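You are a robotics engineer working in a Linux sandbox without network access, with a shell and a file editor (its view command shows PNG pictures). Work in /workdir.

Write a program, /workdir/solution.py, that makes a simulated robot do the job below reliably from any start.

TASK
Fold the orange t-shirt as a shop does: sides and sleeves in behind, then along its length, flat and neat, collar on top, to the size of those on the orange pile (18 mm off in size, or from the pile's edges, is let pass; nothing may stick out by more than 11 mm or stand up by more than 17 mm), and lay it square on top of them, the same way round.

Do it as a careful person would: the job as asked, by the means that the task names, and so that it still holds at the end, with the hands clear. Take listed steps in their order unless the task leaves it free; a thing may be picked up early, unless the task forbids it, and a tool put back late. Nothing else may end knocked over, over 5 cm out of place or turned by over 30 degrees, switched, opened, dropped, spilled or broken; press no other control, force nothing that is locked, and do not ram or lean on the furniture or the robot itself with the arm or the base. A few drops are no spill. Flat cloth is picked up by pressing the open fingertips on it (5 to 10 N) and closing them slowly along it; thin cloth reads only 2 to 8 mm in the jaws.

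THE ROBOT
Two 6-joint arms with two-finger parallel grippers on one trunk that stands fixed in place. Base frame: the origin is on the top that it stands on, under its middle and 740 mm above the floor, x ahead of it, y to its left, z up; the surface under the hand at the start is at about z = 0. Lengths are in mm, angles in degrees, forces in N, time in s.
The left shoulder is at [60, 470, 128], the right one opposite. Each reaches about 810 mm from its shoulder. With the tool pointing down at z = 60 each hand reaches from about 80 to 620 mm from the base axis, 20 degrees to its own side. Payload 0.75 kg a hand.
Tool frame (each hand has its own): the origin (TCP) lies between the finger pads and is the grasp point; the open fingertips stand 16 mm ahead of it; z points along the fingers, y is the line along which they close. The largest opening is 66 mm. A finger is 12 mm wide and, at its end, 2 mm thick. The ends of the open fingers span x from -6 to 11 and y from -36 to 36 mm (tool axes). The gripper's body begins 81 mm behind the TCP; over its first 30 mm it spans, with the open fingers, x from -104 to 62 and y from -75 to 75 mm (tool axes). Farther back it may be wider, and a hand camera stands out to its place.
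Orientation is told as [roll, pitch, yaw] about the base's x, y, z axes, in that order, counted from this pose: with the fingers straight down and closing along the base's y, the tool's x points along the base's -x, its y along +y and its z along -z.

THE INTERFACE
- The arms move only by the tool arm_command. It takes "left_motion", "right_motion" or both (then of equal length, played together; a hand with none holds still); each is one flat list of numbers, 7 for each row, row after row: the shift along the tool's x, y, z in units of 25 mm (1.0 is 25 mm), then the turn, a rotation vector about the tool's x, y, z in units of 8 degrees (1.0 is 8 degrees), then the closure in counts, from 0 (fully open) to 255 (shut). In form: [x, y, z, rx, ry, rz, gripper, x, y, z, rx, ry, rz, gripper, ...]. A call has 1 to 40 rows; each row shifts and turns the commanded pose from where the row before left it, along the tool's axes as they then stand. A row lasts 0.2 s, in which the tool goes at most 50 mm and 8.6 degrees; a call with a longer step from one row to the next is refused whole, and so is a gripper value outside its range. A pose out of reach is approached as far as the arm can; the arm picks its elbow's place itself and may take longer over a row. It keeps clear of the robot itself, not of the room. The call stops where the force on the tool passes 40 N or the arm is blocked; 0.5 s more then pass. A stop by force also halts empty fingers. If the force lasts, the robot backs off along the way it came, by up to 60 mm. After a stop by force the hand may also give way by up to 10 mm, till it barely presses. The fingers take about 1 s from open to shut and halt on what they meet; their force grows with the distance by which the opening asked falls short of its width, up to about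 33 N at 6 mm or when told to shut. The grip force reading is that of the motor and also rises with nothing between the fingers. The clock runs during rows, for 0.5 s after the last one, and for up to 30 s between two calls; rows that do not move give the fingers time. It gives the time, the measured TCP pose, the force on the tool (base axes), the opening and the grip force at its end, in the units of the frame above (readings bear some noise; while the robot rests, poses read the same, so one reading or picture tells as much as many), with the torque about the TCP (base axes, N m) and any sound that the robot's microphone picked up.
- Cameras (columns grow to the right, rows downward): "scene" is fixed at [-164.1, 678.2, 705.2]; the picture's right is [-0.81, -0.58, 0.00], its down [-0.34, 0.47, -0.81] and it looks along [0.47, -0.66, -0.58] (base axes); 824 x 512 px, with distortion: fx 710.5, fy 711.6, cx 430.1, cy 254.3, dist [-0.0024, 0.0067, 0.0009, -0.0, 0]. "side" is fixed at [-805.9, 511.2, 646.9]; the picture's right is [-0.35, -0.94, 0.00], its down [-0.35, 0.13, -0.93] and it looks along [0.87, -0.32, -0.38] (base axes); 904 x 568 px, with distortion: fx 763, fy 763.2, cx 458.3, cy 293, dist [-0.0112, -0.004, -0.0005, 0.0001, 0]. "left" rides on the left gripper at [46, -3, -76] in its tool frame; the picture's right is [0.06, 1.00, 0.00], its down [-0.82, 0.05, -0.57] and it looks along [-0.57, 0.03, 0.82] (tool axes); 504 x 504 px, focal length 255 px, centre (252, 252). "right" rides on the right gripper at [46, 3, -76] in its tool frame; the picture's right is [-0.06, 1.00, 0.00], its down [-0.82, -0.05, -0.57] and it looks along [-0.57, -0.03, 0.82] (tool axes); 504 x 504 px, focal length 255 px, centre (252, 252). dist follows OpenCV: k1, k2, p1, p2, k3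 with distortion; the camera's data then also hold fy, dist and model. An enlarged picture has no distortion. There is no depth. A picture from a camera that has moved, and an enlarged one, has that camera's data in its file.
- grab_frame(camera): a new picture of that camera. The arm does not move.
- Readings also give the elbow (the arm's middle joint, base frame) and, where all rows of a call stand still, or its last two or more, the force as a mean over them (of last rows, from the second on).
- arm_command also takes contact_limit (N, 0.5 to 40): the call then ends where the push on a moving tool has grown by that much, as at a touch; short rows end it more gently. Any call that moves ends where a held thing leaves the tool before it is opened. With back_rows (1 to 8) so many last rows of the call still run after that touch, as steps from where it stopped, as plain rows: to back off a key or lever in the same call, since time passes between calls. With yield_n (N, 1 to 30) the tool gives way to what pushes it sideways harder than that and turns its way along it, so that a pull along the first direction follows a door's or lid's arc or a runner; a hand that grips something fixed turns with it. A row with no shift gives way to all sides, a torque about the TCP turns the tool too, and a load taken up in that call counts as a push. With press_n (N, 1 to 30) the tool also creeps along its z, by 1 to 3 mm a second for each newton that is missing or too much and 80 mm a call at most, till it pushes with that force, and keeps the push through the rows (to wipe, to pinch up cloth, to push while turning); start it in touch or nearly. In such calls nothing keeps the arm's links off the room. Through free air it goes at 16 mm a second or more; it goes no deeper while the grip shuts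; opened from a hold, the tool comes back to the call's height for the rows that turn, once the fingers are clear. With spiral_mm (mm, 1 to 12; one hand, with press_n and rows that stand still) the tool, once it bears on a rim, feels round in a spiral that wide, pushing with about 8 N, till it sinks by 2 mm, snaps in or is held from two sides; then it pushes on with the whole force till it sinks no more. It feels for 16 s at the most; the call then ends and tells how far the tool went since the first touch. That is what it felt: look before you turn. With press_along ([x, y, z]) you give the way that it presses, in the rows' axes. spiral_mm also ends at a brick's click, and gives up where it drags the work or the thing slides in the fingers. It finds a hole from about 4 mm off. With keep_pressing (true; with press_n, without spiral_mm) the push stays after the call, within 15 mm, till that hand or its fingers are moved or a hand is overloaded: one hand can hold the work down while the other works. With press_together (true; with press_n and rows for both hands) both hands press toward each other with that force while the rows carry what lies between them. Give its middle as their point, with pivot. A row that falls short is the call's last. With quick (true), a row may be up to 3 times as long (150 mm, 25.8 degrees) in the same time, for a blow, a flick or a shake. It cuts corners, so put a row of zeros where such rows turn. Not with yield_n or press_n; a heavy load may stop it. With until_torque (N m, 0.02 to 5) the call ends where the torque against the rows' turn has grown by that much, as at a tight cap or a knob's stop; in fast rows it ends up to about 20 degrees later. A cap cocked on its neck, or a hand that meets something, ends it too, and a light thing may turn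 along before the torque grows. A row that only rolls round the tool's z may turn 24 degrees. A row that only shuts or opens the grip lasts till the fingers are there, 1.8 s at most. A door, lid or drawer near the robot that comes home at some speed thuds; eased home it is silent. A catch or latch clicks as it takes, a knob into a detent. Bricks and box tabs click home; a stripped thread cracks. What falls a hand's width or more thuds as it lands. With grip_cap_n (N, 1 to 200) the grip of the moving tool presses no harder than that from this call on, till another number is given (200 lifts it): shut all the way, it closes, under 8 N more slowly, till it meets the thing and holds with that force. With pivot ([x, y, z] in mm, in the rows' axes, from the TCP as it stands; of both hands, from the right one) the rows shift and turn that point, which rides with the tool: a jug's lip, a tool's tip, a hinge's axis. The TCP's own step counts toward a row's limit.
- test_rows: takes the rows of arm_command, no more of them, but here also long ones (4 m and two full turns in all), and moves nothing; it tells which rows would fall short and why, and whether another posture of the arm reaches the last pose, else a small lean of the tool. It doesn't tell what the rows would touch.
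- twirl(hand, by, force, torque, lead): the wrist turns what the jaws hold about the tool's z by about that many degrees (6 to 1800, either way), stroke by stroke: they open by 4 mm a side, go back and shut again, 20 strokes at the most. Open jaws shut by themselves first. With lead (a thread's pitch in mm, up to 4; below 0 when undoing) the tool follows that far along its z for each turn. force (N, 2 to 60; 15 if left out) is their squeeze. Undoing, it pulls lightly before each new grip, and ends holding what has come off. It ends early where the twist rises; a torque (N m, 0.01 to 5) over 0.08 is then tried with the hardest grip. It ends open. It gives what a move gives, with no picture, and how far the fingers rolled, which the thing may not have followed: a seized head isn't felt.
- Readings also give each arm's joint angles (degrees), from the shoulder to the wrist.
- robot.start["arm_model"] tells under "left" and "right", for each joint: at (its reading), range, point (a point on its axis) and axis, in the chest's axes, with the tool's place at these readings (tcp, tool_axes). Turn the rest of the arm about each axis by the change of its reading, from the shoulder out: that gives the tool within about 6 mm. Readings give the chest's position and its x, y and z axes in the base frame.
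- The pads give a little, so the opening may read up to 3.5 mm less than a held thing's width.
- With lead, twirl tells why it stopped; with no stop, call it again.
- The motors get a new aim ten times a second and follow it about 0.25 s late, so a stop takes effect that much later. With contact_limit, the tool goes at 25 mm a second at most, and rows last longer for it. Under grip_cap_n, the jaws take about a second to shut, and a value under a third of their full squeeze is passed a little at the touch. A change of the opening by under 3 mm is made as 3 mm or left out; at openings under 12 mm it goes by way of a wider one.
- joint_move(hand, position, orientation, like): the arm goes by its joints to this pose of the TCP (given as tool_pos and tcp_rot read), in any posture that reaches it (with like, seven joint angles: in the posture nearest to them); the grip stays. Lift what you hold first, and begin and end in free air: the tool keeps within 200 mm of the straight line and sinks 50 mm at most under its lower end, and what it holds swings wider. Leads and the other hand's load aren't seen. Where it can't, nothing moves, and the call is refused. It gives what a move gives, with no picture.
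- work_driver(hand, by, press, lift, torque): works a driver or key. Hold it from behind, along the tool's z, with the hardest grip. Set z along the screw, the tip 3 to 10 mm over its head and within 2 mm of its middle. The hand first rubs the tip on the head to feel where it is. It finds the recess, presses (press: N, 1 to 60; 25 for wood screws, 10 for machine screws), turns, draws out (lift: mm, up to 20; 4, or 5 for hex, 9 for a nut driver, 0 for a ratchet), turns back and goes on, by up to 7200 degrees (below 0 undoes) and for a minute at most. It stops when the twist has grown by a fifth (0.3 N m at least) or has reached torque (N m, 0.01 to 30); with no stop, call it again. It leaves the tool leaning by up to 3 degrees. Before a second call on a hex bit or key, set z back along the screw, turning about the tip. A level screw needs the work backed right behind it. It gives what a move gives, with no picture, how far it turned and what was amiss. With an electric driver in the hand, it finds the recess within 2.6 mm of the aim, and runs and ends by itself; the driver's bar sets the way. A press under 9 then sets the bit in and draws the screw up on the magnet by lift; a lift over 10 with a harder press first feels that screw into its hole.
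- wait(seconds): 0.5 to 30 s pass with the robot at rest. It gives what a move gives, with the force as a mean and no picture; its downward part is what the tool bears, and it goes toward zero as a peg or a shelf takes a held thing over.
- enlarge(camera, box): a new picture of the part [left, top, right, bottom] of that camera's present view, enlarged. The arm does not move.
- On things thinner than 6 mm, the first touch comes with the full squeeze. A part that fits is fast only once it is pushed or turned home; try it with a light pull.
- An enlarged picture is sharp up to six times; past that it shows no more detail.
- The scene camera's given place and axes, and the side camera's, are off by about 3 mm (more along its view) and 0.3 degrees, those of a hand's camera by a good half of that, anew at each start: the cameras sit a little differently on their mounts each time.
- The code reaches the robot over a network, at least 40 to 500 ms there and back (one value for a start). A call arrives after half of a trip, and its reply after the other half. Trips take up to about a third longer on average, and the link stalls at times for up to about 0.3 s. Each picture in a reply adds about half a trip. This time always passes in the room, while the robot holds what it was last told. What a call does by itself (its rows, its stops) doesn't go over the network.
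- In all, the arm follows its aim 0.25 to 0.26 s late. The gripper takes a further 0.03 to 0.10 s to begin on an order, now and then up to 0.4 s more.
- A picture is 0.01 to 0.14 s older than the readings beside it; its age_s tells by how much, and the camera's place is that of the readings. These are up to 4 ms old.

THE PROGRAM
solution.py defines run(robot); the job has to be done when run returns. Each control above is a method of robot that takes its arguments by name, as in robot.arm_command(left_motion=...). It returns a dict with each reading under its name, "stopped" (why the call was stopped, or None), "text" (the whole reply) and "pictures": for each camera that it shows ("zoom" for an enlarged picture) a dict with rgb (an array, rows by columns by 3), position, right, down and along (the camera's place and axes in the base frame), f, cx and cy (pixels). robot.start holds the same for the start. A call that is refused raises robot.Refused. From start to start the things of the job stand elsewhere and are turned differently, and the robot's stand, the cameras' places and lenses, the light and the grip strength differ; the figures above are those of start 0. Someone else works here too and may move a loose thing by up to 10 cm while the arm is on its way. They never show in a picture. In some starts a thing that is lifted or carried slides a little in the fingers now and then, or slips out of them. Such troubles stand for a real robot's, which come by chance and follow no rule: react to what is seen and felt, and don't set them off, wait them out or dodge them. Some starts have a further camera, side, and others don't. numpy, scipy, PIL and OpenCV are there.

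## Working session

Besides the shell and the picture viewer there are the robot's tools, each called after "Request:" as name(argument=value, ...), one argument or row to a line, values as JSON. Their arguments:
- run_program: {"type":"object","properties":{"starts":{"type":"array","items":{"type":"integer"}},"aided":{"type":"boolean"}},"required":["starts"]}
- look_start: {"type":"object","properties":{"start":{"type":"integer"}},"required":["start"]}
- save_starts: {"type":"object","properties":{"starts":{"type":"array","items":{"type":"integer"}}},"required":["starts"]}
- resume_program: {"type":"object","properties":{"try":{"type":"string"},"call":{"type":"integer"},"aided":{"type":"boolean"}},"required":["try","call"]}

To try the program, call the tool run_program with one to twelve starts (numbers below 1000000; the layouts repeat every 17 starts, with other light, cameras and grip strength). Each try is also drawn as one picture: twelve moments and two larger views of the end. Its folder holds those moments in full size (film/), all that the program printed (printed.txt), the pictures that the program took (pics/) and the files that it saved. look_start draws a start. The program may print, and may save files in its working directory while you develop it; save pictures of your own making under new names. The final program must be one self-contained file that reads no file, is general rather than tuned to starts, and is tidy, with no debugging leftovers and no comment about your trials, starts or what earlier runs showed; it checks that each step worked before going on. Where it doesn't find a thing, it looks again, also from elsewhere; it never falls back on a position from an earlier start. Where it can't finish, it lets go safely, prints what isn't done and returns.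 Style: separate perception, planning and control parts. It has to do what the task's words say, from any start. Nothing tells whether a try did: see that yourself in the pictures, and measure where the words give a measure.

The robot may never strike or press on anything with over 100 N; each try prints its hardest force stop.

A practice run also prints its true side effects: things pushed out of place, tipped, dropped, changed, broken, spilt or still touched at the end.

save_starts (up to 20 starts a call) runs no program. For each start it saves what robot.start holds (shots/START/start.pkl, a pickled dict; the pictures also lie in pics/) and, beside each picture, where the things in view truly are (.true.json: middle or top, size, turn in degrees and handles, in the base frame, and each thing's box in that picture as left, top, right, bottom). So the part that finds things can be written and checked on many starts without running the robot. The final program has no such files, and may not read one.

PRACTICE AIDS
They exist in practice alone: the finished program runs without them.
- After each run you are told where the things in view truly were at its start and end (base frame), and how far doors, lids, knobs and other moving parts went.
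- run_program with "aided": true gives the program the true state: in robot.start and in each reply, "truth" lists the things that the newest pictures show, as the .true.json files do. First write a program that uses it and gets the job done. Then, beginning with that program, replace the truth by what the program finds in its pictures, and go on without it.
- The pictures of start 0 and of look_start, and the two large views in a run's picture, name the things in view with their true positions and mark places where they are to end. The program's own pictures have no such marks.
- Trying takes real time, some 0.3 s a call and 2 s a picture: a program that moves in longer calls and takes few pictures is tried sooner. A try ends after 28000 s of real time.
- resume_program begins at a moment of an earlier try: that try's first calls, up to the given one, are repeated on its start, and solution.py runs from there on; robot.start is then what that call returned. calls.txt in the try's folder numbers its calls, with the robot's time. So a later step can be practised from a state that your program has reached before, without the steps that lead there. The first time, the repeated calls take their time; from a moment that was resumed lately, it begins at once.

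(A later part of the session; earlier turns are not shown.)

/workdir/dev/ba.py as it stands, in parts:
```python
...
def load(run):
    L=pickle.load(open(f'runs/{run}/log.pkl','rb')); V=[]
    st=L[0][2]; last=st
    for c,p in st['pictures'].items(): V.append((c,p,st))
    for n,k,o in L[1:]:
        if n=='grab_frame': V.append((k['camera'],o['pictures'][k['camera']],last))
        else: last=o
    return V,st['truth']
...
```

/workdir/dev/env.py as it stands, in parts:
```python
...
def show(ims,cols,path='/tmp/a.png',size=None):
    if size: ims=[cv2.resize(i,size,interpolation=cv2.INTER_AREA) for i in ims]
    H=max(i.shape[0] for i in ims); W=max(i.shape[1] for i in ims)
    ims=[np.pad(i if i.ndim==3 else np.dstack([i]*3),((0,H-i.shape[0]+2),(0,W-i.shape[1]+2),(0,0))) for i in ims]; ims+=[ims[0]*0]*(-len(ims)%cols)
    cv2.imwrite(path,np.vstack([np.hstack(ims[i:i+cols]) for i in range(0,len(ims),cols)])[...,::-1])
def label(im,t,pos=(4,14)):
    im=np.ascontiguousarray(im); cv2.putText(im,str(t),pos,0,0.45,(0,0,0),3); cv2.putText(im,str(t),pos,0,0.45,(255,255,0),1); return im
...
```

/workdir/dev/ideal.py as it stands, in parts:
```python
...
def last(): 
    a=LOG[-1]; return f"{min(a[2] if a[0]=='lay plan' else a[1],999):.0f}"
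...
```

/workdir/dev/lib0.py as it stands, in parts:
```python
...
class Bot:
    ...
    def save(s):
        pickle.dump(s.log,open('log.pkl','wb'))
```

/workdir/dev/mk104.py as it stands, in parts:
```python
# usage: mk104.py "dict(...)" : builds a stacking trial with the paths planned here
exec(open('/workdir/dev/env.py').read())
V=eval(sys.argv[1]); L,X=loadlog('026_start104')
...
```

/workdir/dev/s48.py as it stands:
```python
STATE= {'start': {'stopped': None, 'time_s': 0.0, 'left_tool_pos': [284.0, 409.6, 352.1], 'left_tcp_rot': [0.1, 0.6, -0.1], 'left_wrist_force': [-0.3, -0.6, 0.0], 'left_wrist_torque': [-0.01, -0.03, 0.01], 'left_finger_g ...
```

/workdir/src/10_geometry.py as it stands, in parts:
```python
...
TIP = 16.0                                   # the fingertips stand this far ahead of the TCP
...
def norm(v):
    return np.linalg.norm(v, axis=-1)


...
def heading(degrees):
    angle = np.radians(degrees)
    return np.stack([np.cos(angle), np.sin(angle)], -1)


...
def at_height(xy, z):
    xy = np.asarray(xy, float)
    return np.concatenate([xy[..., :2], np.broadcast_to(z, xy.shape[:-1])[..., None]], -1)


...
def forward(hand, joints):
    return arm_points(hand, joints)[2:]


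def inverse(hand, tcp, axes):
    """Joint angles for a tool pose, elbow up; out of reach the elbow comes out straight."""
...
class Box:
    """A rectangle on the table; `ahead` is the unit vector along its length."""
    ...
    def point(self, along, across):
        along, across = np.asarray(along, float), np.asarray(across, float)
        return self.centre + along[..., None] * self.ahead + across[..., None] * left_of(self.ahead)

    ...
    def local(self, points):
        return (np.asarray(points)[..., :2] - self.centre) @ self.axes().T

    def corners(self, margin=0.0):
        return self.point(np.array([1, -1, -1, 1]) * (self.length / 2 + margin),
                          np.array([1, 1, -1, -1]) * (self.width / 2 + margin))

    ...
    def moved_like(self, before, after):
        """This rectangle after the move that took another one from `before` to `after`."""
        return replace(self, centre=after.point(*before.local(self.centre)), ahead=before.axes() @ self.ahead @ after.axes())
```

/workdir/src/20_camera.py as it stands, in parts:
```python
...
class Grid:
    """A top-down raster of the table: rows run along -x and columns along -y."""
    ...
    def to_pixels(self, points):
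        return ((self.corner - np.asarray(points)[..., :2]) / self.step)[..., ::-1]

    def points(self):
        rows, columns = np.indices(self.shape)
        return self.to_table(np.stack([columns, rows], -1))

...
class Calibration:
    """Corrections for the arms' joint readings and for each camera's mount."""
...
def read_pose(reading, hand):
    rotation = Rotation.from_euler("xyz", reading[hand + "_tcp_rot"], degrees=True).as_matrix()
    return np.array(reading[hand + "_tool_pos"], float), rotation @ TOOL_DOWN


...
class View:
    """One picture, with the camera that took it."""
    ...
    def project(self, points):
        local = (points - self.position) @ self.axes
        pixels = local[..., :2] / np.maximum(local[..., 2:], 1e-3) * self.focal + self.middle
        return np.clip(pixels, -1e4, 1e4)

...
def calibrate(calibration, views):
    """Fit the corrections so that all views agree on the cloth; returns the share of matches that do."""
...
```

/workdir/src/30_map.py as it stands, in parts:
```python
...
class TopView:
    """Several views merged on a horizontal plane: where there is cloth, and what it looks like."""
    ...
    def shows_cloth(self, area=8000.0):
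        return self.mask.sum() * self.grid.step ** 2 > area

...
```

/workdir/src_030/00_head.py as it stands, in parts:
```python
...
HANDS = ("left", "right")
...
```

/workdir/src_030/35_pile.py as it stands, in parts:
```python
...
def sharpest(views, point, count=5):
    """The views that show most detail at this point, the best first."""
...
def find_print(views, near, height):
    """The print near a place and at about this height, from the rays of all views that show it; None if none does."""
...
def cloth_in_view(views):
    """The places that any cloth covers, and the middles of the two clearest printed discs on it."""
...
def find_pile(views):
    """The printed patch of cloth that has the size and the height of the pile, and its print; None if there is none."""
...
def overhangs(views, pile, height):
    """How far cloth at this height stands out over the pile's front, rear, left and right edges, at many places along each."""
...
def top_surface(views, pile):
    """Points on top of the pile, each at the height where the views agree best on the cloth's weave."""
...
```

Request:
run_program(
  starts=[122,124,126,132,133,136,138,140,144,147,148,152],
)

```text
start 122: the program ran to its end; ended at 491 s after 245 calls; force stops 0; side effects: none; picture: runs/030_start122/film.png
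truly, at the start (base frame, mm): orange t-shirt middle [203.0, 219.0, 30.0], its own corners (two of the hem, then the upper outer ends) [[262.0, 165.0, 2.0], [226.0, 240.0, 4.0], [253.0, 290.0, 1.0], [211.0, 115.0, 1.0]], the middle of its top edge [126.0, 287.0, 9.0], 17% lying open; folded orange t-shirt middle [499.0, 359.0, 31.0], turned 63.0 degrees; folded orange t-shirt middle [488.0, 367.0, 10.0], turned 61.0 degrees
truly, at the end (base frame, mm): orange t-shirt middle [515.0, 347.0, 54.0], its own corners (two of the hem, then the upper outer ends) [[394.0, 358.0, 45.0], [449.0, 491.0, 48.0], [474.0, 352.0, 58.0], [472.0, 368.0, 53.0]], the middle of its top edge [413.0, 403.0, 43.0], 28% lying open; folded orange t-shirt middle [517.0, 354.0, 31.0], turned 65.0 degrees; folded orange t-shirt middle [506.0, 362.0, 10.0], turned 62.0 degrees
The shirt lies folded on the pile.

start 124: the program ran to its end; ended at 529 s after 239 calls; force stops 0; side effects: none; picture: runs/030_start124/film.png
truly, at the start (base frame, mm): orange t-shirt middle [213.0, -14.0, 30.0], its own corners (two of the hem, then the upper outer ends) [[285.0, -49.0, 2.0], [229.0, 12.0, 4.0], [241.0, 68.0, 1.0], [250.0, -112.0, 1.0]], the middle of its top edge [120.0, 30.0, 9.0], 18% lying open; folded orange t-shirt middle [273.0, 269.0, 31.0], turned 102.0 degrees; folded orange t-shirt middle [260.0, 267.0, 10.0], turned 99.0 degrees
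truly, at the end (base frame, mm): orange t-shirt middle [279.0, 248.0, 55.0], its own corners (two of the hem, then the upper outer ends) [[210.0, 196.0, 46.0], [136.0, 280.0, 48.0], [242.0, 242.0, 47.0], [249.0, 234.0, 49.0]], the middle of its top edge [157.0, 245.0, 43.0], 27% lying open; folded orange t-shirt middle [273.0, 251.0, 31.0], turned 102.0 degrees; folded orange t-shirt middle [259.0, 250.0, 10.0], turned 99.0 degrees
The shirt lies folded on the pile.

start 126: the program ran to its end; ended at 406 s after 210 calls; force stops 0; side effects: none; picture: runs/030_start126/film.png
truly, at the start (base frame, mm): orange t-shirt middle [188.0, 71.0, 30.0], its own corners (two of the hem, then the upper outer ends) [[267.0, 61.0, 2.0], [195.0, 101.0, 4.0], [188.0, 158.0, 1.0], [254.0, -10.0, 1.0]], the middle of its top edge [86.0, 83.0, 9.0], 18% lying open; folded orange t-shirt middle [340.0, 419.0, 31.0], turned 63.0 degrees; folded orange t-shirt middle [335.0, 425.0, 10.0], turned 61.0 degrees
truly, at the end (base frame, mm): orange t-shirt middle [356.0, 421.0, 55.0], its own corners (two of the hem, then the upper outer ends) [[233.0, 443.0, 43.0], [294.0, 501.0, 50.0], [320.0, 474.0, 57.0], [323.0, 464.0, 55.0]], the middle of its top edge [255.0, 488.0, 43.0], 28% lying open; folded orange t-shirt middle [344.0, 414.0, 31.0], turned 64.0 degrees; folded orange t-shirt middle [338.0, 420.0, 10.0], turned 61.0 degrees
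The shirt lies folded on the pile.

start 132: the program ran to its end; ended at 366 s after 175 calls; force stops 0; side effects: none; picture: runs/030_start132/film.png
truly, at the start (base frame, mm): orange t-shirt middle [262.0, 89.0, 30.0], its own corners (two of the hem, then the upper outer ends) [[184.0, 107.0, 2.0], [252.0, 60.0, 4.0], [254.0, 3.0, 1.0], [203.0, 176.0, 1.0]], the middle of its top edge [362.0, 69.0, 9.0], 18% lying open; folded orange t-shirt middle [179.0, -212.0, 31.0], turned -94.0 degrees; folded orange t-shirt middle [188.0, -224.0, 10.0], turned -97.0 degrees
truly, at the end (base frame, mm): orange t-shirt middle [197.0, -199.0, 56.0], its own corners (two of the hem, then the upper outer ends) [[290.0, -177.0, 43.0], [308.0, -280.0, 48.0], [266.0, -192.0, 47.0], [232.0, -197.0, 46.0]], the middle of its top edge [311.0, -202.0, 43.0], 26% lying open; folded orange t-shirt middle [205.0, -201.0, 31.0], turned -95.0 degrees; folded orange t-shirt middle [204.0, -209.0, 10.0], turned -98.0 degrees
The shirt lies folded on the pile.

start 133: the program ran to its end; ended at 499 s after 227 calls; force stops 0; side effects: none; picture: runs/030_start133/film.png
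truly, at the start (base frame, mm): orange t-shirt middle [196.0, 163.0, 30.0], its own corners (two of the hem, then the upper outer ends) [[256.0, 110.0, 2.0], [219.0, 183.0, 4.0], [245.0, 234.0, 1.0], [205.0, 58.0, 1.0]], the middle of its top edge [118.0, 229.0, 9.0], 18% lying open; folded orange t-shirt middle [513.0, 423.0, 31.0], turned 24.0 degrees; folded orange t-shirt middle [514.0, 433.0, 10.0], turned 21.0 degrees
truly, at the end (base frame, mm): orange t-shirt middle [541.0, 395.0, 55.0], its own corners (two of the hem, then the upper outer ends) [[476.0, 483.0, 48.0], [612.0, 530.0, 24.0], [510.0, 418.0, 59.0], [537.0, 449.0, 46.0]], the middle of its top edge [516.0, 510.0, 43.0], 27% lying open; folded orange t-shirt middle [535.0, 392.0, 31.0], turned 21.0 degrees; folded orange t-shirt middle [535.0, 402.0, 10.0], turned 19.0 degrees
The shirt lies folded on the pile.

start 136: the program ran to its end; ended at 371 s after 202 calls; force stops 0; side effects: none; picture: runs/030_start136/film.png
truly, at the start (base frame, mm): orange t-shirt middle [161.0, 112.0, 30.0], its own corners (two of the hem, then the upper outer ends) [[84.0, 135.0, 2.0], [149.0, 83.0, 4.0], [147.0, 26.0, 1.0], [109.0, 203.0, 1.0]], the middle of its top edge [260.0, 84.0, 9.0], 18% lying open; folded orange t-shirt middle [115.0, -216.0, 31.0], turned -113.0 degrees; folded orange t-shirt middle [121.0, -223.0, 10.0], turned -116.0 degrees
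truly, at the end (base frame, mm): orange t-shirt middle [116.0, -204.0, 54.0], its own corners (two of the hem, then the upper outer ends) [[273.0, -160.0, 48.0], [183.0, -279.0, 55.0], [153.0, -261.0, 59.0], [166.0, -215.0, 52.0]], the middle of its top edge [220.0, -272.0, 46.0], 29% lying open; folded orange t-shirt middle [125.0, -201.0, 31.0], turned -115.0 degrees; folded orange t-shirt middle [119.0, -201.0, 10.0], turned -117.0 degrees
The shirt lies folded on the pile.

start 138: the program ran to its end; ended at 1066 s after 517 calls; force stops 0; side effects: none; picture: runs/030_start138/film.png
truly, at the start (base frame, mm): orange t-shirt middle [209.0, 102.0, 30.0], its own corners (two of the hem, then the upper outer ends) [[133.0, 128.0, 2.0], [196.0, 74.0, 4.0], [191.0, 18.0, 1.0], [161.0, 195.0, 1.0]], the middle of its top edge [306.0, 70.0, 9.0], 18% lying open; folded orange t-shirt middle [143.0, -210.0, 31.0], turned -64.0 degrees; folded orange t-shirt middle [156.0, -212.0, 10.0], turned -67.0 degrees
truly, at the end (base frame, mm): orange t-shirt middle [146.0, -216.0, 57.0], its own corners (two of the hem, then the upper outer ends) [[193.0, -93.0, 48.0], [219.0, -210.0, 50.0], [188.0, -184.0, 51.0], [169.0, -205.0, 57.0]], the middle of its top edge [243.0, -140.0, 43.0], 26% lying open; folded orange t-shirt middle [154.0, -218.0, 31.0], turned -58.0 degrees; folded orange t-shirt middle [165.0, -218.0, 10.0], turned -61.0 degrees
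Trying again, since the right hand holds no cloth.
Trying again, since the left hand holds no cloth.
Trying again, since the right hand holds no cloth.
Spreading the shirt anew, since a side fold came out amiss.
Spreading the shirt anew, since a side fold came out amiss.
Spreading the shirt anew, since a side fold came out amiss.
The shirt lies folded on the pile.

start 140: the program ran to its end; ended at 966 s after 478 calls; force stops 0; side effects: none; picture: runs/030_start140/film.png
truly, at the start (base frame, mm): orange t-shirt middle [194.0, 106.0, 30.0], its own corners (two of the hem, then the upper outer ends) [[259.0, 60.0, 2.0], [214.0, 129.0, 4.0], [235.0, 182.0, 1.0], [214.0, 3.0, 1.0]], the middle of its top edge [110.0, 164.0, 9.0], 18% lying open; folded orange t-shirt middle [416.0, 351.0, 31.0], turned 32.0 degrees; folded orange t-shirt middle [420.0, 367.0, 10.0], turned 30.0 degrees
truly, at the end (base frame, mm): orange t-shirt middle [428.0, 326.0, 55.0], its own corners (two of the hem, then the upper outer ends) [[351.0, 393.0, 44.0], [470.0, 460.0, 48.0], [411.0, 338.0, 57.0], [422.0, 375.0, 47.0]], the middle of its top edge [397.0, 446.0, 43.0], 27% lying open; folded orange t-shirt middle [432.0, 334.0, 31.0], turned 24.0 degrees; folded orange t-shirt middle [433.0, 342.0, 10.0], turned 22.0 degrees
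Folding the shirt anew, since the shirt doesn't lie square on the pile.
The shirt lies folded on the pile.

start 144: the program ran to its end; ended at 432 s after 216 calls; force stops 0; side effects: none; picture: runs/030_start144/film.png
truly, at the start (base frame, mm): orange t-shirt middle [288.0, -97.0, 30.0], its own corners (two of the hem, then the upper outer ends) [[369.0, -98.0, 2.0], [292.0, -66.0, 4.0], [279.0, -11.0, 1.0], [364.0, -170.0, 1.0]], the middle of its top edge [186.0, -97.0, 9.0], 18% lying open; folded orange t-shirt middle [224.0, 268.0, 31.0], turned 103.0 degrees; folded orange t-shirt middle [211.0, 266.0, 10.0], turned 100.0 degrees
truly, at the end (base frame, mm): orange t-shirt middle [240.0, 251.0, 54.0], its own corners (two of the hem, then the upper outer ends) [[143.0, 148.0, 49.0], [105.0, 320.0, 40.0], [171.0, 257.0, 46.0], [215.0, 246.0, 49.0]], the middle of its top edge [123.0, 249.0, 51.0], 28% lying open; folded orange t-shirt middle [238.0, 253.0, 31.0], turned 100.0 degrees; folded orange t-shirt middle [224.0, 251.0, 10.0], turned 98.0 degrees
The shirt lies folded on the pile.

start 147: the program ran to its end; ended at 1124 s after 509 calls; force stops 0; side effects: none; picture: runs/030_start147/film.png
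truly, at the start (base frame, mm): orange t-shirt middle [157.0, -10.0, 30.0], its own corners (two of the hem, then the upper outer ends) [[183.0, -86.0, 2.0], [187.0, -3.0, 4.0], [235.0, 28.0, 1.0], [113.0, -105.0, 1.0]], the middle of its top edge [123.0, 87.0, 9.0], 18% lying open; folded orange t-shirt middle [304.0, 235.0, 31.0], turned 72.0 degrees; folded orange t-shirt middle [296.0, 245.0, 10.0], turned 70.0 degrees
truly, at the end (base frame, mm): orange t-shirt middle [318.0, 228.0, 54.0], its own corners (two of the hem, then the upper outer ends) [[219.0, 223.0, 58.0], [225.0, 295.0, 49.0], [268.0, 235.0, 51.0], [287.0, 255.0, 52.0]], the middle of its top edge [205.0, 276.0, 45.0], 27% lying open; folded orange t-shirt middle [315.0, 236.0, 31.0], turned 72.0 degrees; folded orange t-shirt middle [303.0, 249.0, 10.0], turned 70.0 degrees
Spreading the shirt anew, since a side fold came out amiss.
Folding the shirt anew, since the folded shirt is too large.
The shirt lies folded on the pile.

start 148: the program ran to its end; ended at 648 s after 315 calls; force stops 0; side effects: none; picture: runs/030_start148/film.png
truly, at the start (base frame, mm): orange t-shirt middle [251.0, 93.0, 30.0], its own corners (two of the hem, then the upper outer ends) [[285.0, 20.0, 2.0], [281.0, 103.0, 4.0], [325.0, 138.0, 1.0], [217.0, -6.0, 1.0]], the middle of its top edge [208.0, 186.0, 9.0], 18% lying open; folded orange t-shirt middle [335.0, 434.0, 31.0], turned 53.0 degrees; folded orange t-shirt middle [326.0, 445.0, 10.0], turned 50.0 degrees
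truly, at the end (base frame, mm): orange t-shirt middle [351.0, 415.0, 54.0], its own corners (two of the hem, then the upper outer ends) [[230.0, 425.0, 52.0], [317.0, 543.0, 51.0], [291.0, 444.0, 50.0], [341.0, 453.0, 49.0]], the middle of its top edge [254.0, 490.0, 41.0], 28% lying open; folded orange t-shirt middle [348.0, 416.0, 31.0], turned 52.0 degrees; folded orange t-shirt middle [339.0, 428.0, 10.0], turned 49.0 degrees
Spreading the shirt anew, since a side fold came out amiss.
The shirt lies folded on the pile.

start 152: the program ran to its end; ended at 1102 s after 482 calls; force stops 0; side effects: none; picture: runs/030_start152/film.png
truly, at the start (base frame, mm): orange t-shirt middle [151.0, 93.0, 30.0], its own corners (two of the hem, then the upper outer ends) [[180.0, 18.0, 2.0], [180.0, 101.0, 4.0], [227.0, 134.0, 1.0], [112.0, -4.0, 1.0]], the middle of its top edge [112.0, 188.0, 9.0], 18% lying open; folded orange t-shirt middle [491.0, 360.0, 31.0], turned 52.0 degrees; folded orange t-shirt middle [482.0, 371.0, 10.0], turned 50.0 degrees
truly, at the end (base frame, mm): orange t-shirt middle [398.0, 95.0, 6.0], its own corners (two of the hem, then the upper outer ends) [[476.0, -180.0, 2.0], [682.0, 59.0, 12.0], [450.0, 269.0, 3.0], [146.0, 10.0, 3.0]], the middle of its top edge [232.0, 244.0, 2.0], 87% lying open; folded orange t-shirt middle [493.0, 371.0, 31.0], turned 54.0 degrees; folded orange t-shirt middle [483.0, 380.0, 10.0], turned 51.0 degrees
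Spreading the shirt anew, since a side fold came out amiss.
Spreading the shirt anew, since a side fold came out amiss.
Trying again, since the right hand holds no cloth.
Not done: the shirt could not be spread and folded.
```

```bash
cd /workdir; cat > /tmp/tr.py <<'E'
import numpy as np
D={122:([515,347],[[394,358,45],[449,491,48],[474,352,58],[472,368,53],[413,403,43]],[517,354],65,[499,359]),
124:([279,248],[[210,196,46],[136,280,48],[242,242,47],[249,234,49],[157,245,43]],[273,251],102,[273,269]),
126:([356,421],[[233,443,43],[294,501,50],[320,474,57],[323,464,55],[255,488,43]],[344,414],64,[340,419]),
132:([197,-199],[[290,-177,43],[308,-280,48],[266,-192,47],[232,-197,46],[311,-202,43]],[205,-201],-95,[179,-212]),
133:([541,395],[[476,483,48],[612,530,24],[510,418,59],[537,449,46],[516,510,43]],[535,392],21,[513,423]),
136:([116,-204],[[273,-160,48],[183,-279,55],[153,-261,59],[166,-215,52],[220,-272,46]],[125,-201],-115,[115,-216]),
138:([146,-216],[[193,-93,48],[219,-210,50],[188,-184,51],[169,-205,57],[243,-140,43]],[154,-218],-58,[143,-210]),
140:([428,326],[[351,393,44],[470,460,48],[411,338,57],[422,375,47],[397,446,43]],[432,334],24,[416,351]),
144:([240,251],[[143,148,49],[105,320,40],[171,257,46],[215,246,49],[123,249,51]],[238,253],100,[224,268]),
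147:([318,228],[[219,223,58],[225,295,49],[268,235,51],[287,255,52],[205,276,45]],[315,236],72,[304,235]),
148:([351,415],[[230,425,52],[317,543,51],[291,444,50],[341,453,49],[254,490,41]],[348,416],52,[335,434])}
if __name__=='__main__':
  for s,(m,P,c,y,c0) in D.items():
    a=np.radians(y+90); A=np.array([[np.cos(a),np.sin(a)],[-np.sin(a),np.cos(a)]]); P=np.array(P,float); L=np.c_[(P[:,:2]-c)@A.T,P[:,2]].round().astype(int).tolist()
    print(s,'mid',((np.array(m)-c)@A.T).round().astype(int).tolist(),'hem',L[:2],'neck',L[4],'pile off',round(np.hypot(*(np.array(c)-c0))))
E
python3 /tmp/tr.py; ls runs/030_start133 runs/030_start133/film; ls runs/030_start133/pics | tail -14 | tr '\n' ' '; tail -n 22 runs/030_start133/calls.txt | tr '\n' ';'; cat dev/env.py | head -30; ls shots | tr '\n' ' '
```

```text
122 mid [-1, 7] hem [[113, 48, 45], [120, -95, 48]] neck [115, 0, 43] pile off 19
124 mid [-5, 4] hem [[73, 41, 46], [128, -57, 48]] neck [115, -18, 43] pile off 18
126 mid [-8, -12] hem [[112, 23, 43], [83, -56, 50]] neck [112, -27, 43] pile off 6
132 mid [-8, 1] hem [[83, 31, 43], [109, -70, 48]] neck [106, 8, 43] pile off 28
133 mid [1, -7] hem [[106, 22, 48], [101, -121, 24]] neck [117, -25, 43] pile off 38
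136 mid [-7, -7] hem [[117, 100, 48], [86, -46, 55]] neck [116, -24, 46] pile off 18
138 mid [-6, 6] hem [[99, 85, 48], [59, -28, 50]] neck [117, 19, 43] pile off 14
140 mid [-6, 7] hem [[87, 50, 44], [100, -86, 48]] neck [117, -14, 43] pile off 23
144 mid [-2, 2] hem [[112, 87, 49], [119, -89, 40]] neck [114, -16, 51] pile off 21
147 mid [-5, 7] hem [[87, 42, 58], [104, -28, 49]] neck [117, -4, 45] pile off 11
148 mid [-3, -1] hem [[99, 66, 52], [103, -81, 51]] neck [120, 0, 41] pile off 22
runs/030_start133:
calls.txt
film
film.png
pics
printed.txt
solution.py

runs/030_start133/film:
00_0s.png
01_25s.png
02_46s.png
03_78s.png
04_101s.png
05_143s.png
06_172s.png
07_224s.png
08_274s.png
09_341s.png
10_406s.png
11_499s.png
255_right.json 255_right.png 257_left.json 257_left.png 258_right.json 258_right.png 260_left.json 260_left.png 261_right.json 261_right.png 263_left.json 263_left.png 264_right.json 264_right.png 206 468.5 s arm_command;207 469.7 s arm_command;208 470.9 s arm_command;209 475.0 s arm_command;210 476.4 s arm_command;211 478.0 s arm_command;212 480.4 s arm_command;213 480.6 s grab_frame;214 481.1 s grab_frame;215 484.1 s arm_command;216 484.4 s grab_frame;217 484.8 s grab_frame;218 486.7 s arm_command;219 486.9 s grab_frame;220 487.3 s grab_frame;221 489.4 s arm_command;222 489.6 s grab_frame;223 490.0 s grab_frame;224 493.9 s arm_command;225 494.2 s grab_frame;226 494.5 s grab_frame;227 499.0 s arm_command;import glob,pickle,sys,time,os,json
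for _f in sorted(glob.glob('/workdir/src/*.py')): exec(compile(open(_f).read(),_f,'exec'))
def trace(*a): pass
np.set_printoptions(precision=1,suppress=True,linewidth=200)
def show(ims,cols,path='/tmp/a.png',size=None):
    if size: ims=[cv2.resize(i,size,interpolation=cv2.INTER_AREA) for i in ims]
    H=max(i.shape[0] for i in ims); W=max(i.shape[1] for i in ims)
    ims=[np.pad(i if i.ndim==3 else np.dstack([i]*3),((0,H-i.shape[0]+2),(0,W-i.shape[1]+2),(0,0))) for i in ims]; ims+=[ims[0]*0]*(-len(ims)%cols)
    cv2.imwrite(path,np.vstack([np.hstack(ims[i:i+cols]) for i in range(0,len(ims),cols)])[...,::-1])
def label(im,t,pos=(4,14)):
    im=np.ascontiguousarray(im); cv2.putText(im,str(t),pos,0,0.45,(0,0,0),3); cv2.putText(im,str(t),pos,0,0.45,(255,255,0),1); return im
def loadlog(run):
    d=glob.glob(f'/workdir/runs/{run}')[0]
    L,X=pickle.load(open(d+'/log.pkl','rb'))
    for n,k,o in L:
        if n!='note':
            for p in o['pictures'].values(): p['rgb']=cv2.imdecode(np.frombuffer(p['rgb'],'u1'),1)
    return L,X
0 1 10 11 12 13 14 15 16 2 3 4 41 43 44 49 5 58 6 60 61 66 7 75 77 78 8 83 9 
```

View /workdir/runs/030_start133/film.png

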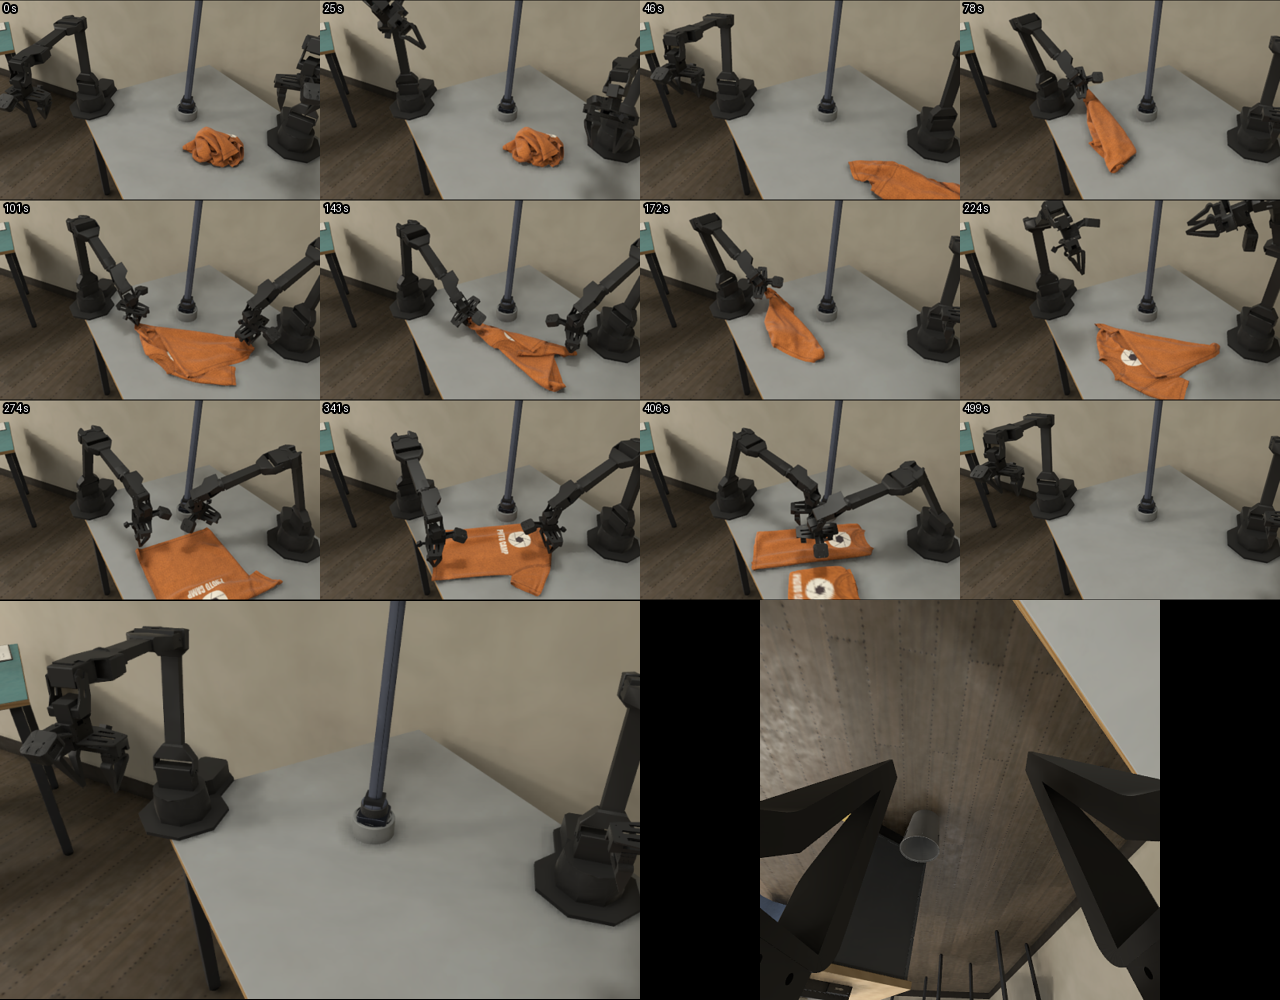

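```bash
cd /workdir; export OMP_NUM_THREADS=1; cat > dev/rc.py <<'E'
# reconstruct views of runs made without the recorder
exec(open('/workdir/dev/st.py').read())
def pics(run):
    out=[]
    for f in sorted(glob.glob(f'/workdir/runs/{run}/pics/*.png')):
        p=json.load(open(f[:-4]+'.json')); p['rgb']=cv2.imread(f)[...,::-1]; n,cam=os.path.basename(f)[:-4].split('_'); out.append((int(n),cam,p))
    return out
def views_of(run):
    P=pics(run); S=pickle.load(open('/workdir/shots/0/start.pkl','rb')); S['pictures']={**{h:S['pictures'][h] for h in HANDS},**{c:p for n,c,p in P if n==0 and c not in HANDS}}
    c=Calibration(S); f=f'/tmp/cal_{run}.npy'
    if os.path.exists(f): c.values=np.load(f)
    else:
        calibrate(c,[View(k,p,c) for n,k,p in P if n>0][:12]+[View(k,p,c) for n,k,p in P if n==0 and k not in HANDS]); np.save(f,c.values)
    V=[View(k,p,c) for n,k,p in P if n>0]
    T=[float(l.split()[1]) for l in open(f'/workdir/runs/{run}/calls.txt') if 'grab_frame' in l]
    for v,t in zip(V,T): v.t=t
    return V
def groups(V,gap=7.):
    G=[[V[0]]]
    for v in V[1:]:
        if v.t-G[-1][-1].t>gap: G.append([])
        G[-1].append(v)
    return G
E
cat > /tmp/v30.py <<'E'
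exec(open('/workdir/dev/rc.py').read()); ns={'__name__':'x'}; exec(open('/tmp/tr.py').read(),ns); D=ns['D']
def go(s):
    V=views_of(f'030_start{s}'); v=V[-6:]; m,P,c,y,c0=D[s]; pile=Box(np.array(c,float),heading(y+90.),*PILE_SIZE)
    o=overhangs(v,pile,48.); l=overhangs(v,pile,18.); S=top_surface(v,pile); z=S[:,2]
    t=f"{s} over {o.max(1).round()} size {(PILE_SIZE+o.max(1).reshape(2,2).sum(1)).round()} low {l.max(1).round()} lowmed {np.median(l,1).round()} z med {np.median(z):.0f} max {z.max():.0f} n {len(z)}".replace('. ',' ')
    g=Grid((-165.,-165.),(165.,165.),1.3); pts=pile.point(*np.moveaxis(g.points(),-1,0)); ims=[]
    for w in sharpest(v,at_height(pile.centre,60.),2):
        im=cv2.remap(w.rgb,w.project(at_height(pts,55.)).astype('f4'),None,1); im=np.clip(im*(215/np.percentile(im[...,0],85)),0,255).astype('u1')
        cv2.polylines(im,[g.to_pixels(pile.local(pile.corners())).round().astype('i4')],True,(0,255,255),1); ims.append(label(im,s))
    return t,ims
with mp.get_context('fork').Pool(2) as p: R=p.map(go,list(D),1)
print('\n'.join(r[0] for r in R)); show([i for r in R for i in r[1]],6)
E
timeout 300 python3 /tmp/v30.py
```

```text
122 over [-2 -9  6  3.] size [233 224.] low [ 1 -8 -6 14.] lowmed [ -3 -13 -11   5.] z med 64 max 76 n 6894
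124 over [ 4 -7  2  5.] size [241 222.] low [ 5 -7 -5  5.] lowmed [ -3 -12  -9   0.] z med 64 max 75 n 7586
126 over [ -5   5 -11  22.] size [244 226.] low [-2 -2 -9 25.] lowmed [-10  -5 -17  11.] z med 66 max 75 n 6118
132 over [-6  3 -3  3.] size [241 215.] low [-9  6 -4  3.] lowmed [-12   2  -9  -7.] z med 68 max 75 n 8160
133 over [-4 -7  0  8.] size [233 223.] low [ 3 -3 -5 24.] lowmed [ -4  -8 -11  12.] z med 66 max 82 n 7334
136 over [ 3 -8  9  4.] size [239 228.] low [-2 -7 -2  9.] lowmed [ -7 -25 -13  -4.] z med 68 max 78 n 8213
138 over [ 4 -3 -3 -3.] size [245 209.] low [ -6   1 -12   3.] lowmed [-15  -2 -17  -6.] z med 70 max 78 n 7190
140 over [-1  3 -6 -1.] size [246 208.] low [  4  -1 -14   3.] lowmed [-14  -7 -16  -3.] z med 69 max 81 n 6198
144 over [ -1 -10   7  10.] size [233 232.] low [  2 -14   0  13.] lowmed [ -3 -25 -11 -25.] z med 66 max 75 n 7058
147 over [ 5 -4 -2 -5.] size [245 208.] low [ 7 -7 -8  6.] lowmed [  2 -13 -17   0.] z med 68 max 81 n 7802
148 over [-8 -5 -1  5.] size [231 219.] low [  1  -7 -10   8.] lowmed [-25 -12 -15 -25.] z med 66 max 75 n 6581
```

View /tmp/a.png

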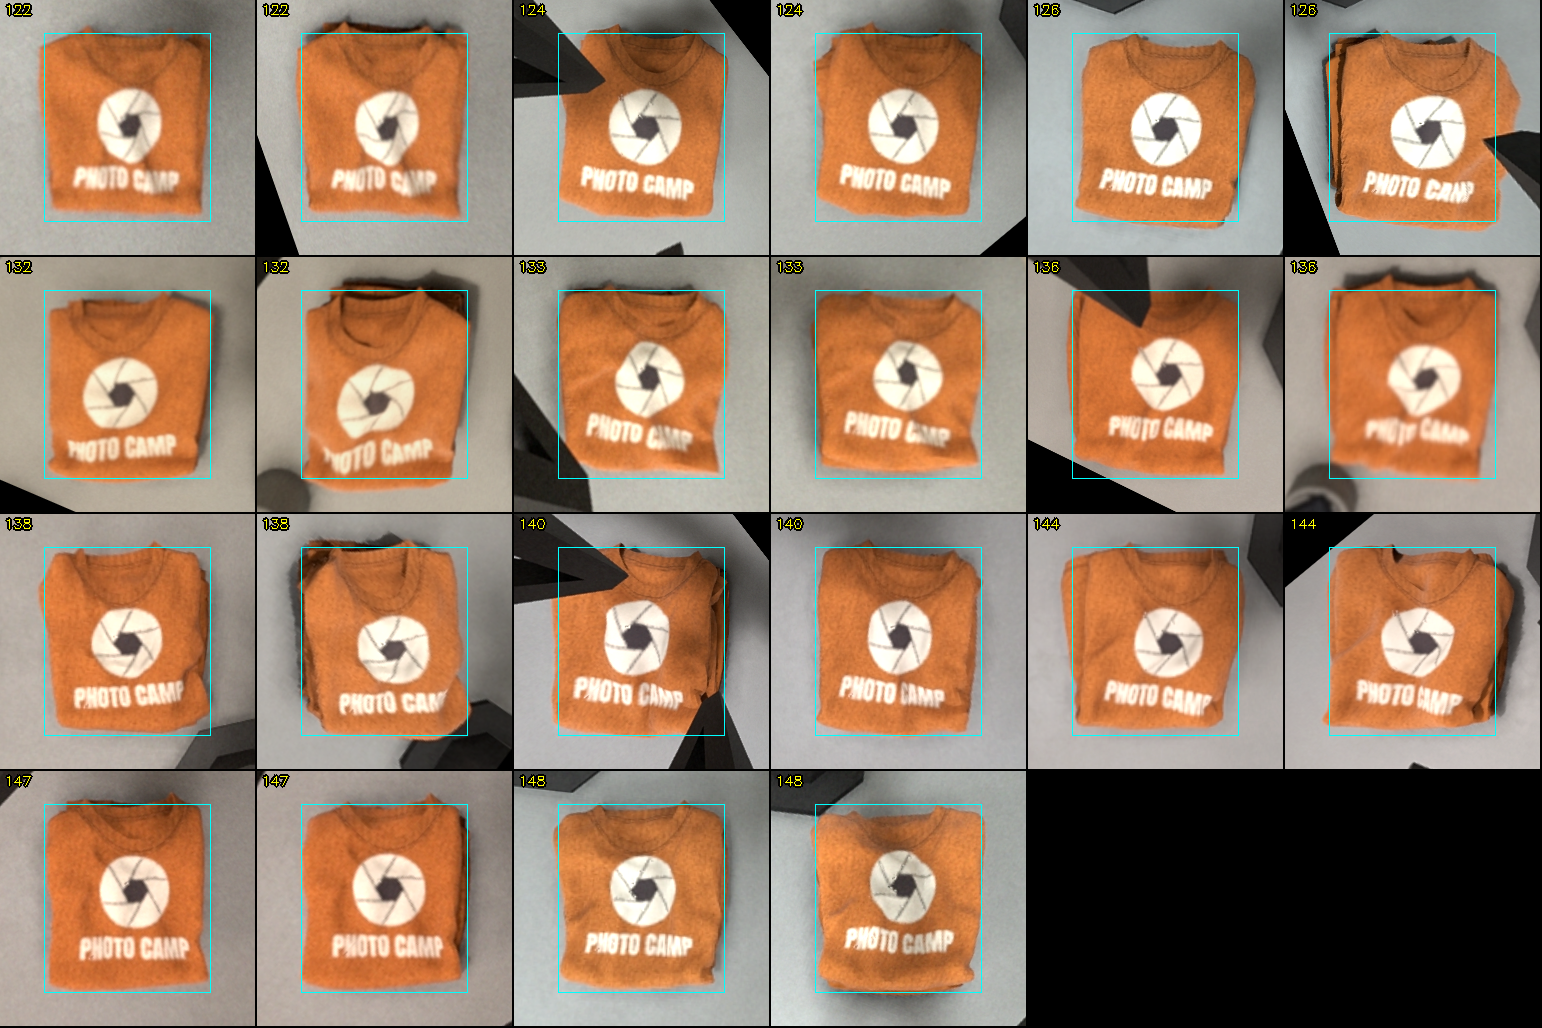

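```bash
cd /workdir; export OMP_NUM_THREADS=1; cat > /tmp/g30.py <<'E'
exec(open('/workdir/dev/rc.py').read())
def go(s):
    V=views_of(f'030_start{s}'); ims=[]
    for g in groups(V,5.)[1:]:
        if len(g)<4: continue
        top=TopView(g,Grid((-50.,-420.),(700.,420.),3.),5.)
        if not top.shows_cloth(60000.): continue
        P=top.grid.points()[top.mask]; c=(P.min(0)+P.max(0))/2; G=Grid(c-330,c+330,660/169)
        im=cv2.remap(top.rgb,top.grid.to_pixels(G.points()).astype('f4'),None,1)[:170,:170]; im=np.clip(im*(215/np.percentile(top.rgb[top.mask][:,0],70)),0,255).astype('u1')
        ims.append(label(im,f'{s} {g[0].t:.0f}'))
    return ims
with mp.get_context('fork').Pool(2) as p: R=p.map(go,[152,138,148],1)
show([i for r in R for i in r][:63],9); print([len(r) for r in R])
E
timeout 200 python3 /tmp/g30.py
```

```text
[21, 22, 10]
```

View /tmp/a.png

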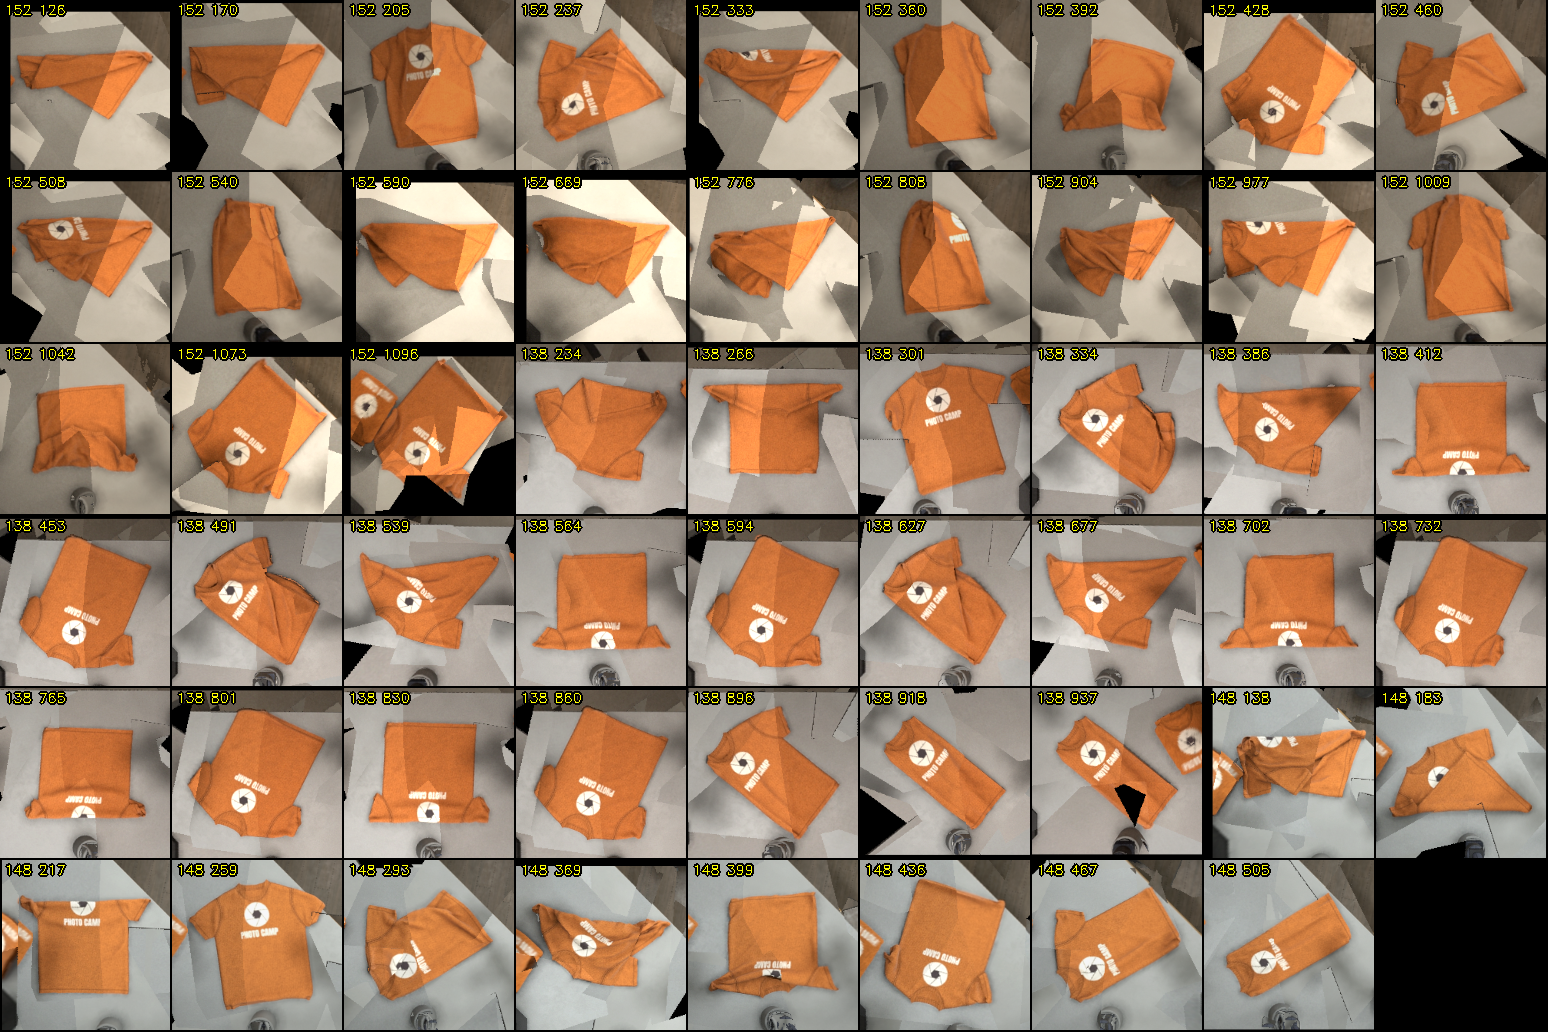

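```bash
cd /workdir; export OMP_NUM_THREADS=1; cat > /tmp/s30.py <<'E'
exec(open('/workdir/dev/rc.py').read())
def go(s):
    V=views_of(f'030_start{s}'); pile,mark=find_pile(V[:12]); G=groups(V,5.); out=[]; last=None; ims=[]
    for g in G[1:]:
        if len(g) not in (2,4,6,10): continue
        best=None
        for d in cloth_in_view(g)[1]:
            m=find_print(g,d,50.)
            if m and m.height>24 and (best is None or m.height>best.height): best=m
        if best is None: continue
        if best.height<50: last=pile.moved_like(mark,best)
        elif last is not None and len(g)>=6 and norm(best.centre-last.centre)<40:
            o=overhangs(g,last,48.); l=overhangs(g,last,18.); l2=overhangs(g,last,28.)
            out.append(f"{s} t{g[0].t:.0f} over {o.max(1).round()} low {l.max(1).round()} med {np.median(l,1).round()} z28 {l2.max(1).round()} print {last.local(best.centre).round()}".replace('. ',' '))
            if s in(133,126): out.append('    right low '+str(l[3].astype(int).tolist()))
    return out
with mp.get_context('fork').Pool(2) as p: R=p.map(go,[133,126,122,124,132,136,144,148],1)
print('\n'.join(x for r in R for x in r))
E
timeout 150 python3 /tmp/s30.py
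```

```text
133 t434 over [-12   5  -3   5.] low [-12  -2  -3  14.] med [-16  -6 -11   1.] z28 [-2  1 -2 12.] print [-7 -8.]
    right low [-25, -25, -17, -11, -8, -1, 0, 1, 2, 5, 6, 9, 11, 14, 14, 14, 12, 11, -15, -15, -25]
133 t453 over [-13   8   0   6.] low [-14   0  -4  13.] med [-17  -6 -11   0.] z28 [-3  5 -1 11.] print [-5 -4.]
    right low [-25, -25, -17, -9, -7, -1, -1, 0, 2, 5, 8, 12, 13, 13, 13, 13, 13, 10, -16, -17, -25]
126 t320 over [-3  1 -9 16.] low [-8 -6 -6  5.] med [-13 -12 -14  -8.] z28 [-4 -2  0  8.] print [ -2 -12.]
    right low [-25, -25, -25, -14, -13, -10, -8, -5, -4, -4, 0, 2, 2, 4, 5, 4, 0, -12, -19, -19, -25]
126 t338 over [-1 -1 -8 16.] low [-10  -1  -3   6.] med [-14  -9 -15  -5.] z28 [-2 -1  0 10.] print [  0 -11.]
    right low [-25, -25, -20, -15, -13, -11, -7, -5, -2, 0, 1, 1, 2, 2, 3, 6, 5, -1, -18, -25, -25]
124 t372 over [-1 -9  7 -2.] low [-4 -5 -1  1.] med [-11 -16 -25  -5.] z28 [-7 -6  6  1.] print [-0  0.]
124 t417 over [ 0 -7  7  0.] low [-2 -5 -1  1.] med [-10 -17 -25  -7.] z28 [-4 -5  4  2.] print [ 2 -2.]
124 t434 over [ 0 -7  7  0.] low [-3 -5 -1  1.] med [ -5 -18 -25  -8.] z28 [-4 -7  4  2.] print [ 2 -2.]
124 t469 over [ 0 -4  5  0.] low [ 2 -5 -1  2.] med [ -5 -10  -8  -2.] z28 [ 2 -3  6  3.] print [ 4 -4.]
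124 t514 over [ 1 -4  6  0.] low [ 2 -5  0  2.] med [-5 -8 -8 -2.] z28 [ 2 -3  8  3.] print [ 4 -4.]
132 t328 over [-4  0 -2  3.] low [-5  3 -4  1.] med [-9 -3 -9 -5.] z28 [-7  2 -1  3.] print [-5  5.]
136 t298 over [-2 -1  6  2.] low [-6  0 -4  2.] med [-11  -5 -25  -7.] z28 [-2 -1  0  3.] print [ 10 -10.]
136 t334 over [-1  0  7  2.] low [-10   0  -4   2.] med [-14  -5 -14  -4.] z28 [-1  0  1  5.] print [  9 -12.]
144 t360 over [-9 -5 12  4.] low [ -4 -12   1   2.] med [ -9 -25 -25 -25.] z28 [ -7 -25  11   4.] print [-7 -2.]
144 t396 over [-11  -5  12   6.] low [ -1 -25   2   5.] med [ -6 -25 -11  -3.] z28 [-3 -2 12  6.] print [-8 -7.]
148 t559 over [-6 -5  8  2.] low [ 1 -9 -8  3.] med [ -9 -13 -13  -4.] z28 [-2 -7 -1  4.] print [1 2.]
148 t586 over [-3 -4  7  3.] low [ 2 -8 -6  3.] med [ -9 -12 -15  -4.] z28 [ 0 -6 -2  7.] print [2 2.]
```

```bash
cd /workdir; export OMP_NUM_THREADS=1; cat > /tmp/sl.py <<'E'
exec(open('/workdir/dev/env.py').read())
rows=[]
for d in sorted(glob.glob('/workdir/runs/02[69]_start*')):
    L,X=pickle.load(open(d+'/log.pkl','rb')); C=X['cal']
    def tips(o):
        r=[]
        for k,h in enumerate(HANDS):
            t,a=forward(h,inverse(h,*read_pose(o,h))+C[k]); r.append(t+TIP*a[:,2])
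        return np.array(r)
    for i,(n,k,o) in enumerate(L):
        if n=='note' and o.startswith('first False'):
            pts=np.array(eval(re.search(r'\[\[.*?\]\]',o).group(0))); j=next(j for j in range(i,len(L)) if L[j][0]=='note' and L[j][2].startswith('pinched'))
            e=next((m for m in range(j,len(L)) if L[m][0]=='note' and L[m][2].startswith(('placed','trouble'))))
            calls=[x[2] for x in L[j-2:e] if x[0]=='arm_command']; h=next((x[2] for x in L[e:] if x[0]=='note' and x[2].startswith('half')),None)
            if h is None: continue
            sp=[norm(np.subtract(*tips(c))) for c in calls]; p0=norm(np.subtract(*tips([x[2] for x in L[:j] if x[0]=='arm_command'][-1])))
            after=[x[2] for x in L[j:e] if x[0]=='arm_command']
            rows.append((float(h.split()[3]),d[-3:],round(norm(pts[0]-pts[1])),round(p0),[round(norm(np.subtract(*tips(c)))-p0) for c in after],[c['left_finger_gap'] for c in after[:1]]+[c['right_finger_gap'] for c in after[:1]]))
for r in sorted(rows): print(*r)
E
timeout 100 python3 /tmp/sl.py
```

```text
-244.0 135 424 424 [10, 9] [2.9, 2.6]
-241.0 113 416 416 [8, 7] [3.1, 2.9]
-241.0 121 418 418 [9, 6] [2.9, 2.3]
-241.0 128 427 430 [-1, 4] [2.6, 2.7]
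-241.0 131 425 426 [-1, 5] [2.9, 2.9]
-240.0 105 413 416 [8, 5] [3.0, 2.9]
-240.0 120 418 417 [7, 9, 11] [3.2, 2.9]
-240.0 125 411 411 [12, 12, 9] [2.9, 2.4]
-239.0 103 419 420 [9, 6] [3.2, 2.5]
-239.0 104 414 415 [6, 8] [1.9, 3.0]
-239.0 127 425 431 [-2, -2] [2.7, 2.7]
-237.0 107 435 441 [15, 5] [3.2, 2.8]
-237.0 109 417 417 [6, 6] [2.9, 2.9]
-234.0 110 418 420 [-1, -1] [3.1, 3.1]
-234.0 116 425 427 [4, 4] [3.2, 2.3]
-232.0 123 419 423 [12, 6] [3.4, 3.1]
-230.0 134 422 421 [3, 7] [2.7, 2.3]
-229.0 115 421 426 [3, 1] [2.4, 2.7]
-224.0 113 428 433 [6, 5] [3.1, 2.1]
-214.0 130 421 423 [6, 8] [3.1, 2.0]
-210.0 119 417 421 [2, 2] [2.0, 3.1]
-205.0 127 429 429 [2, 5] [3.1, 1.9]
```

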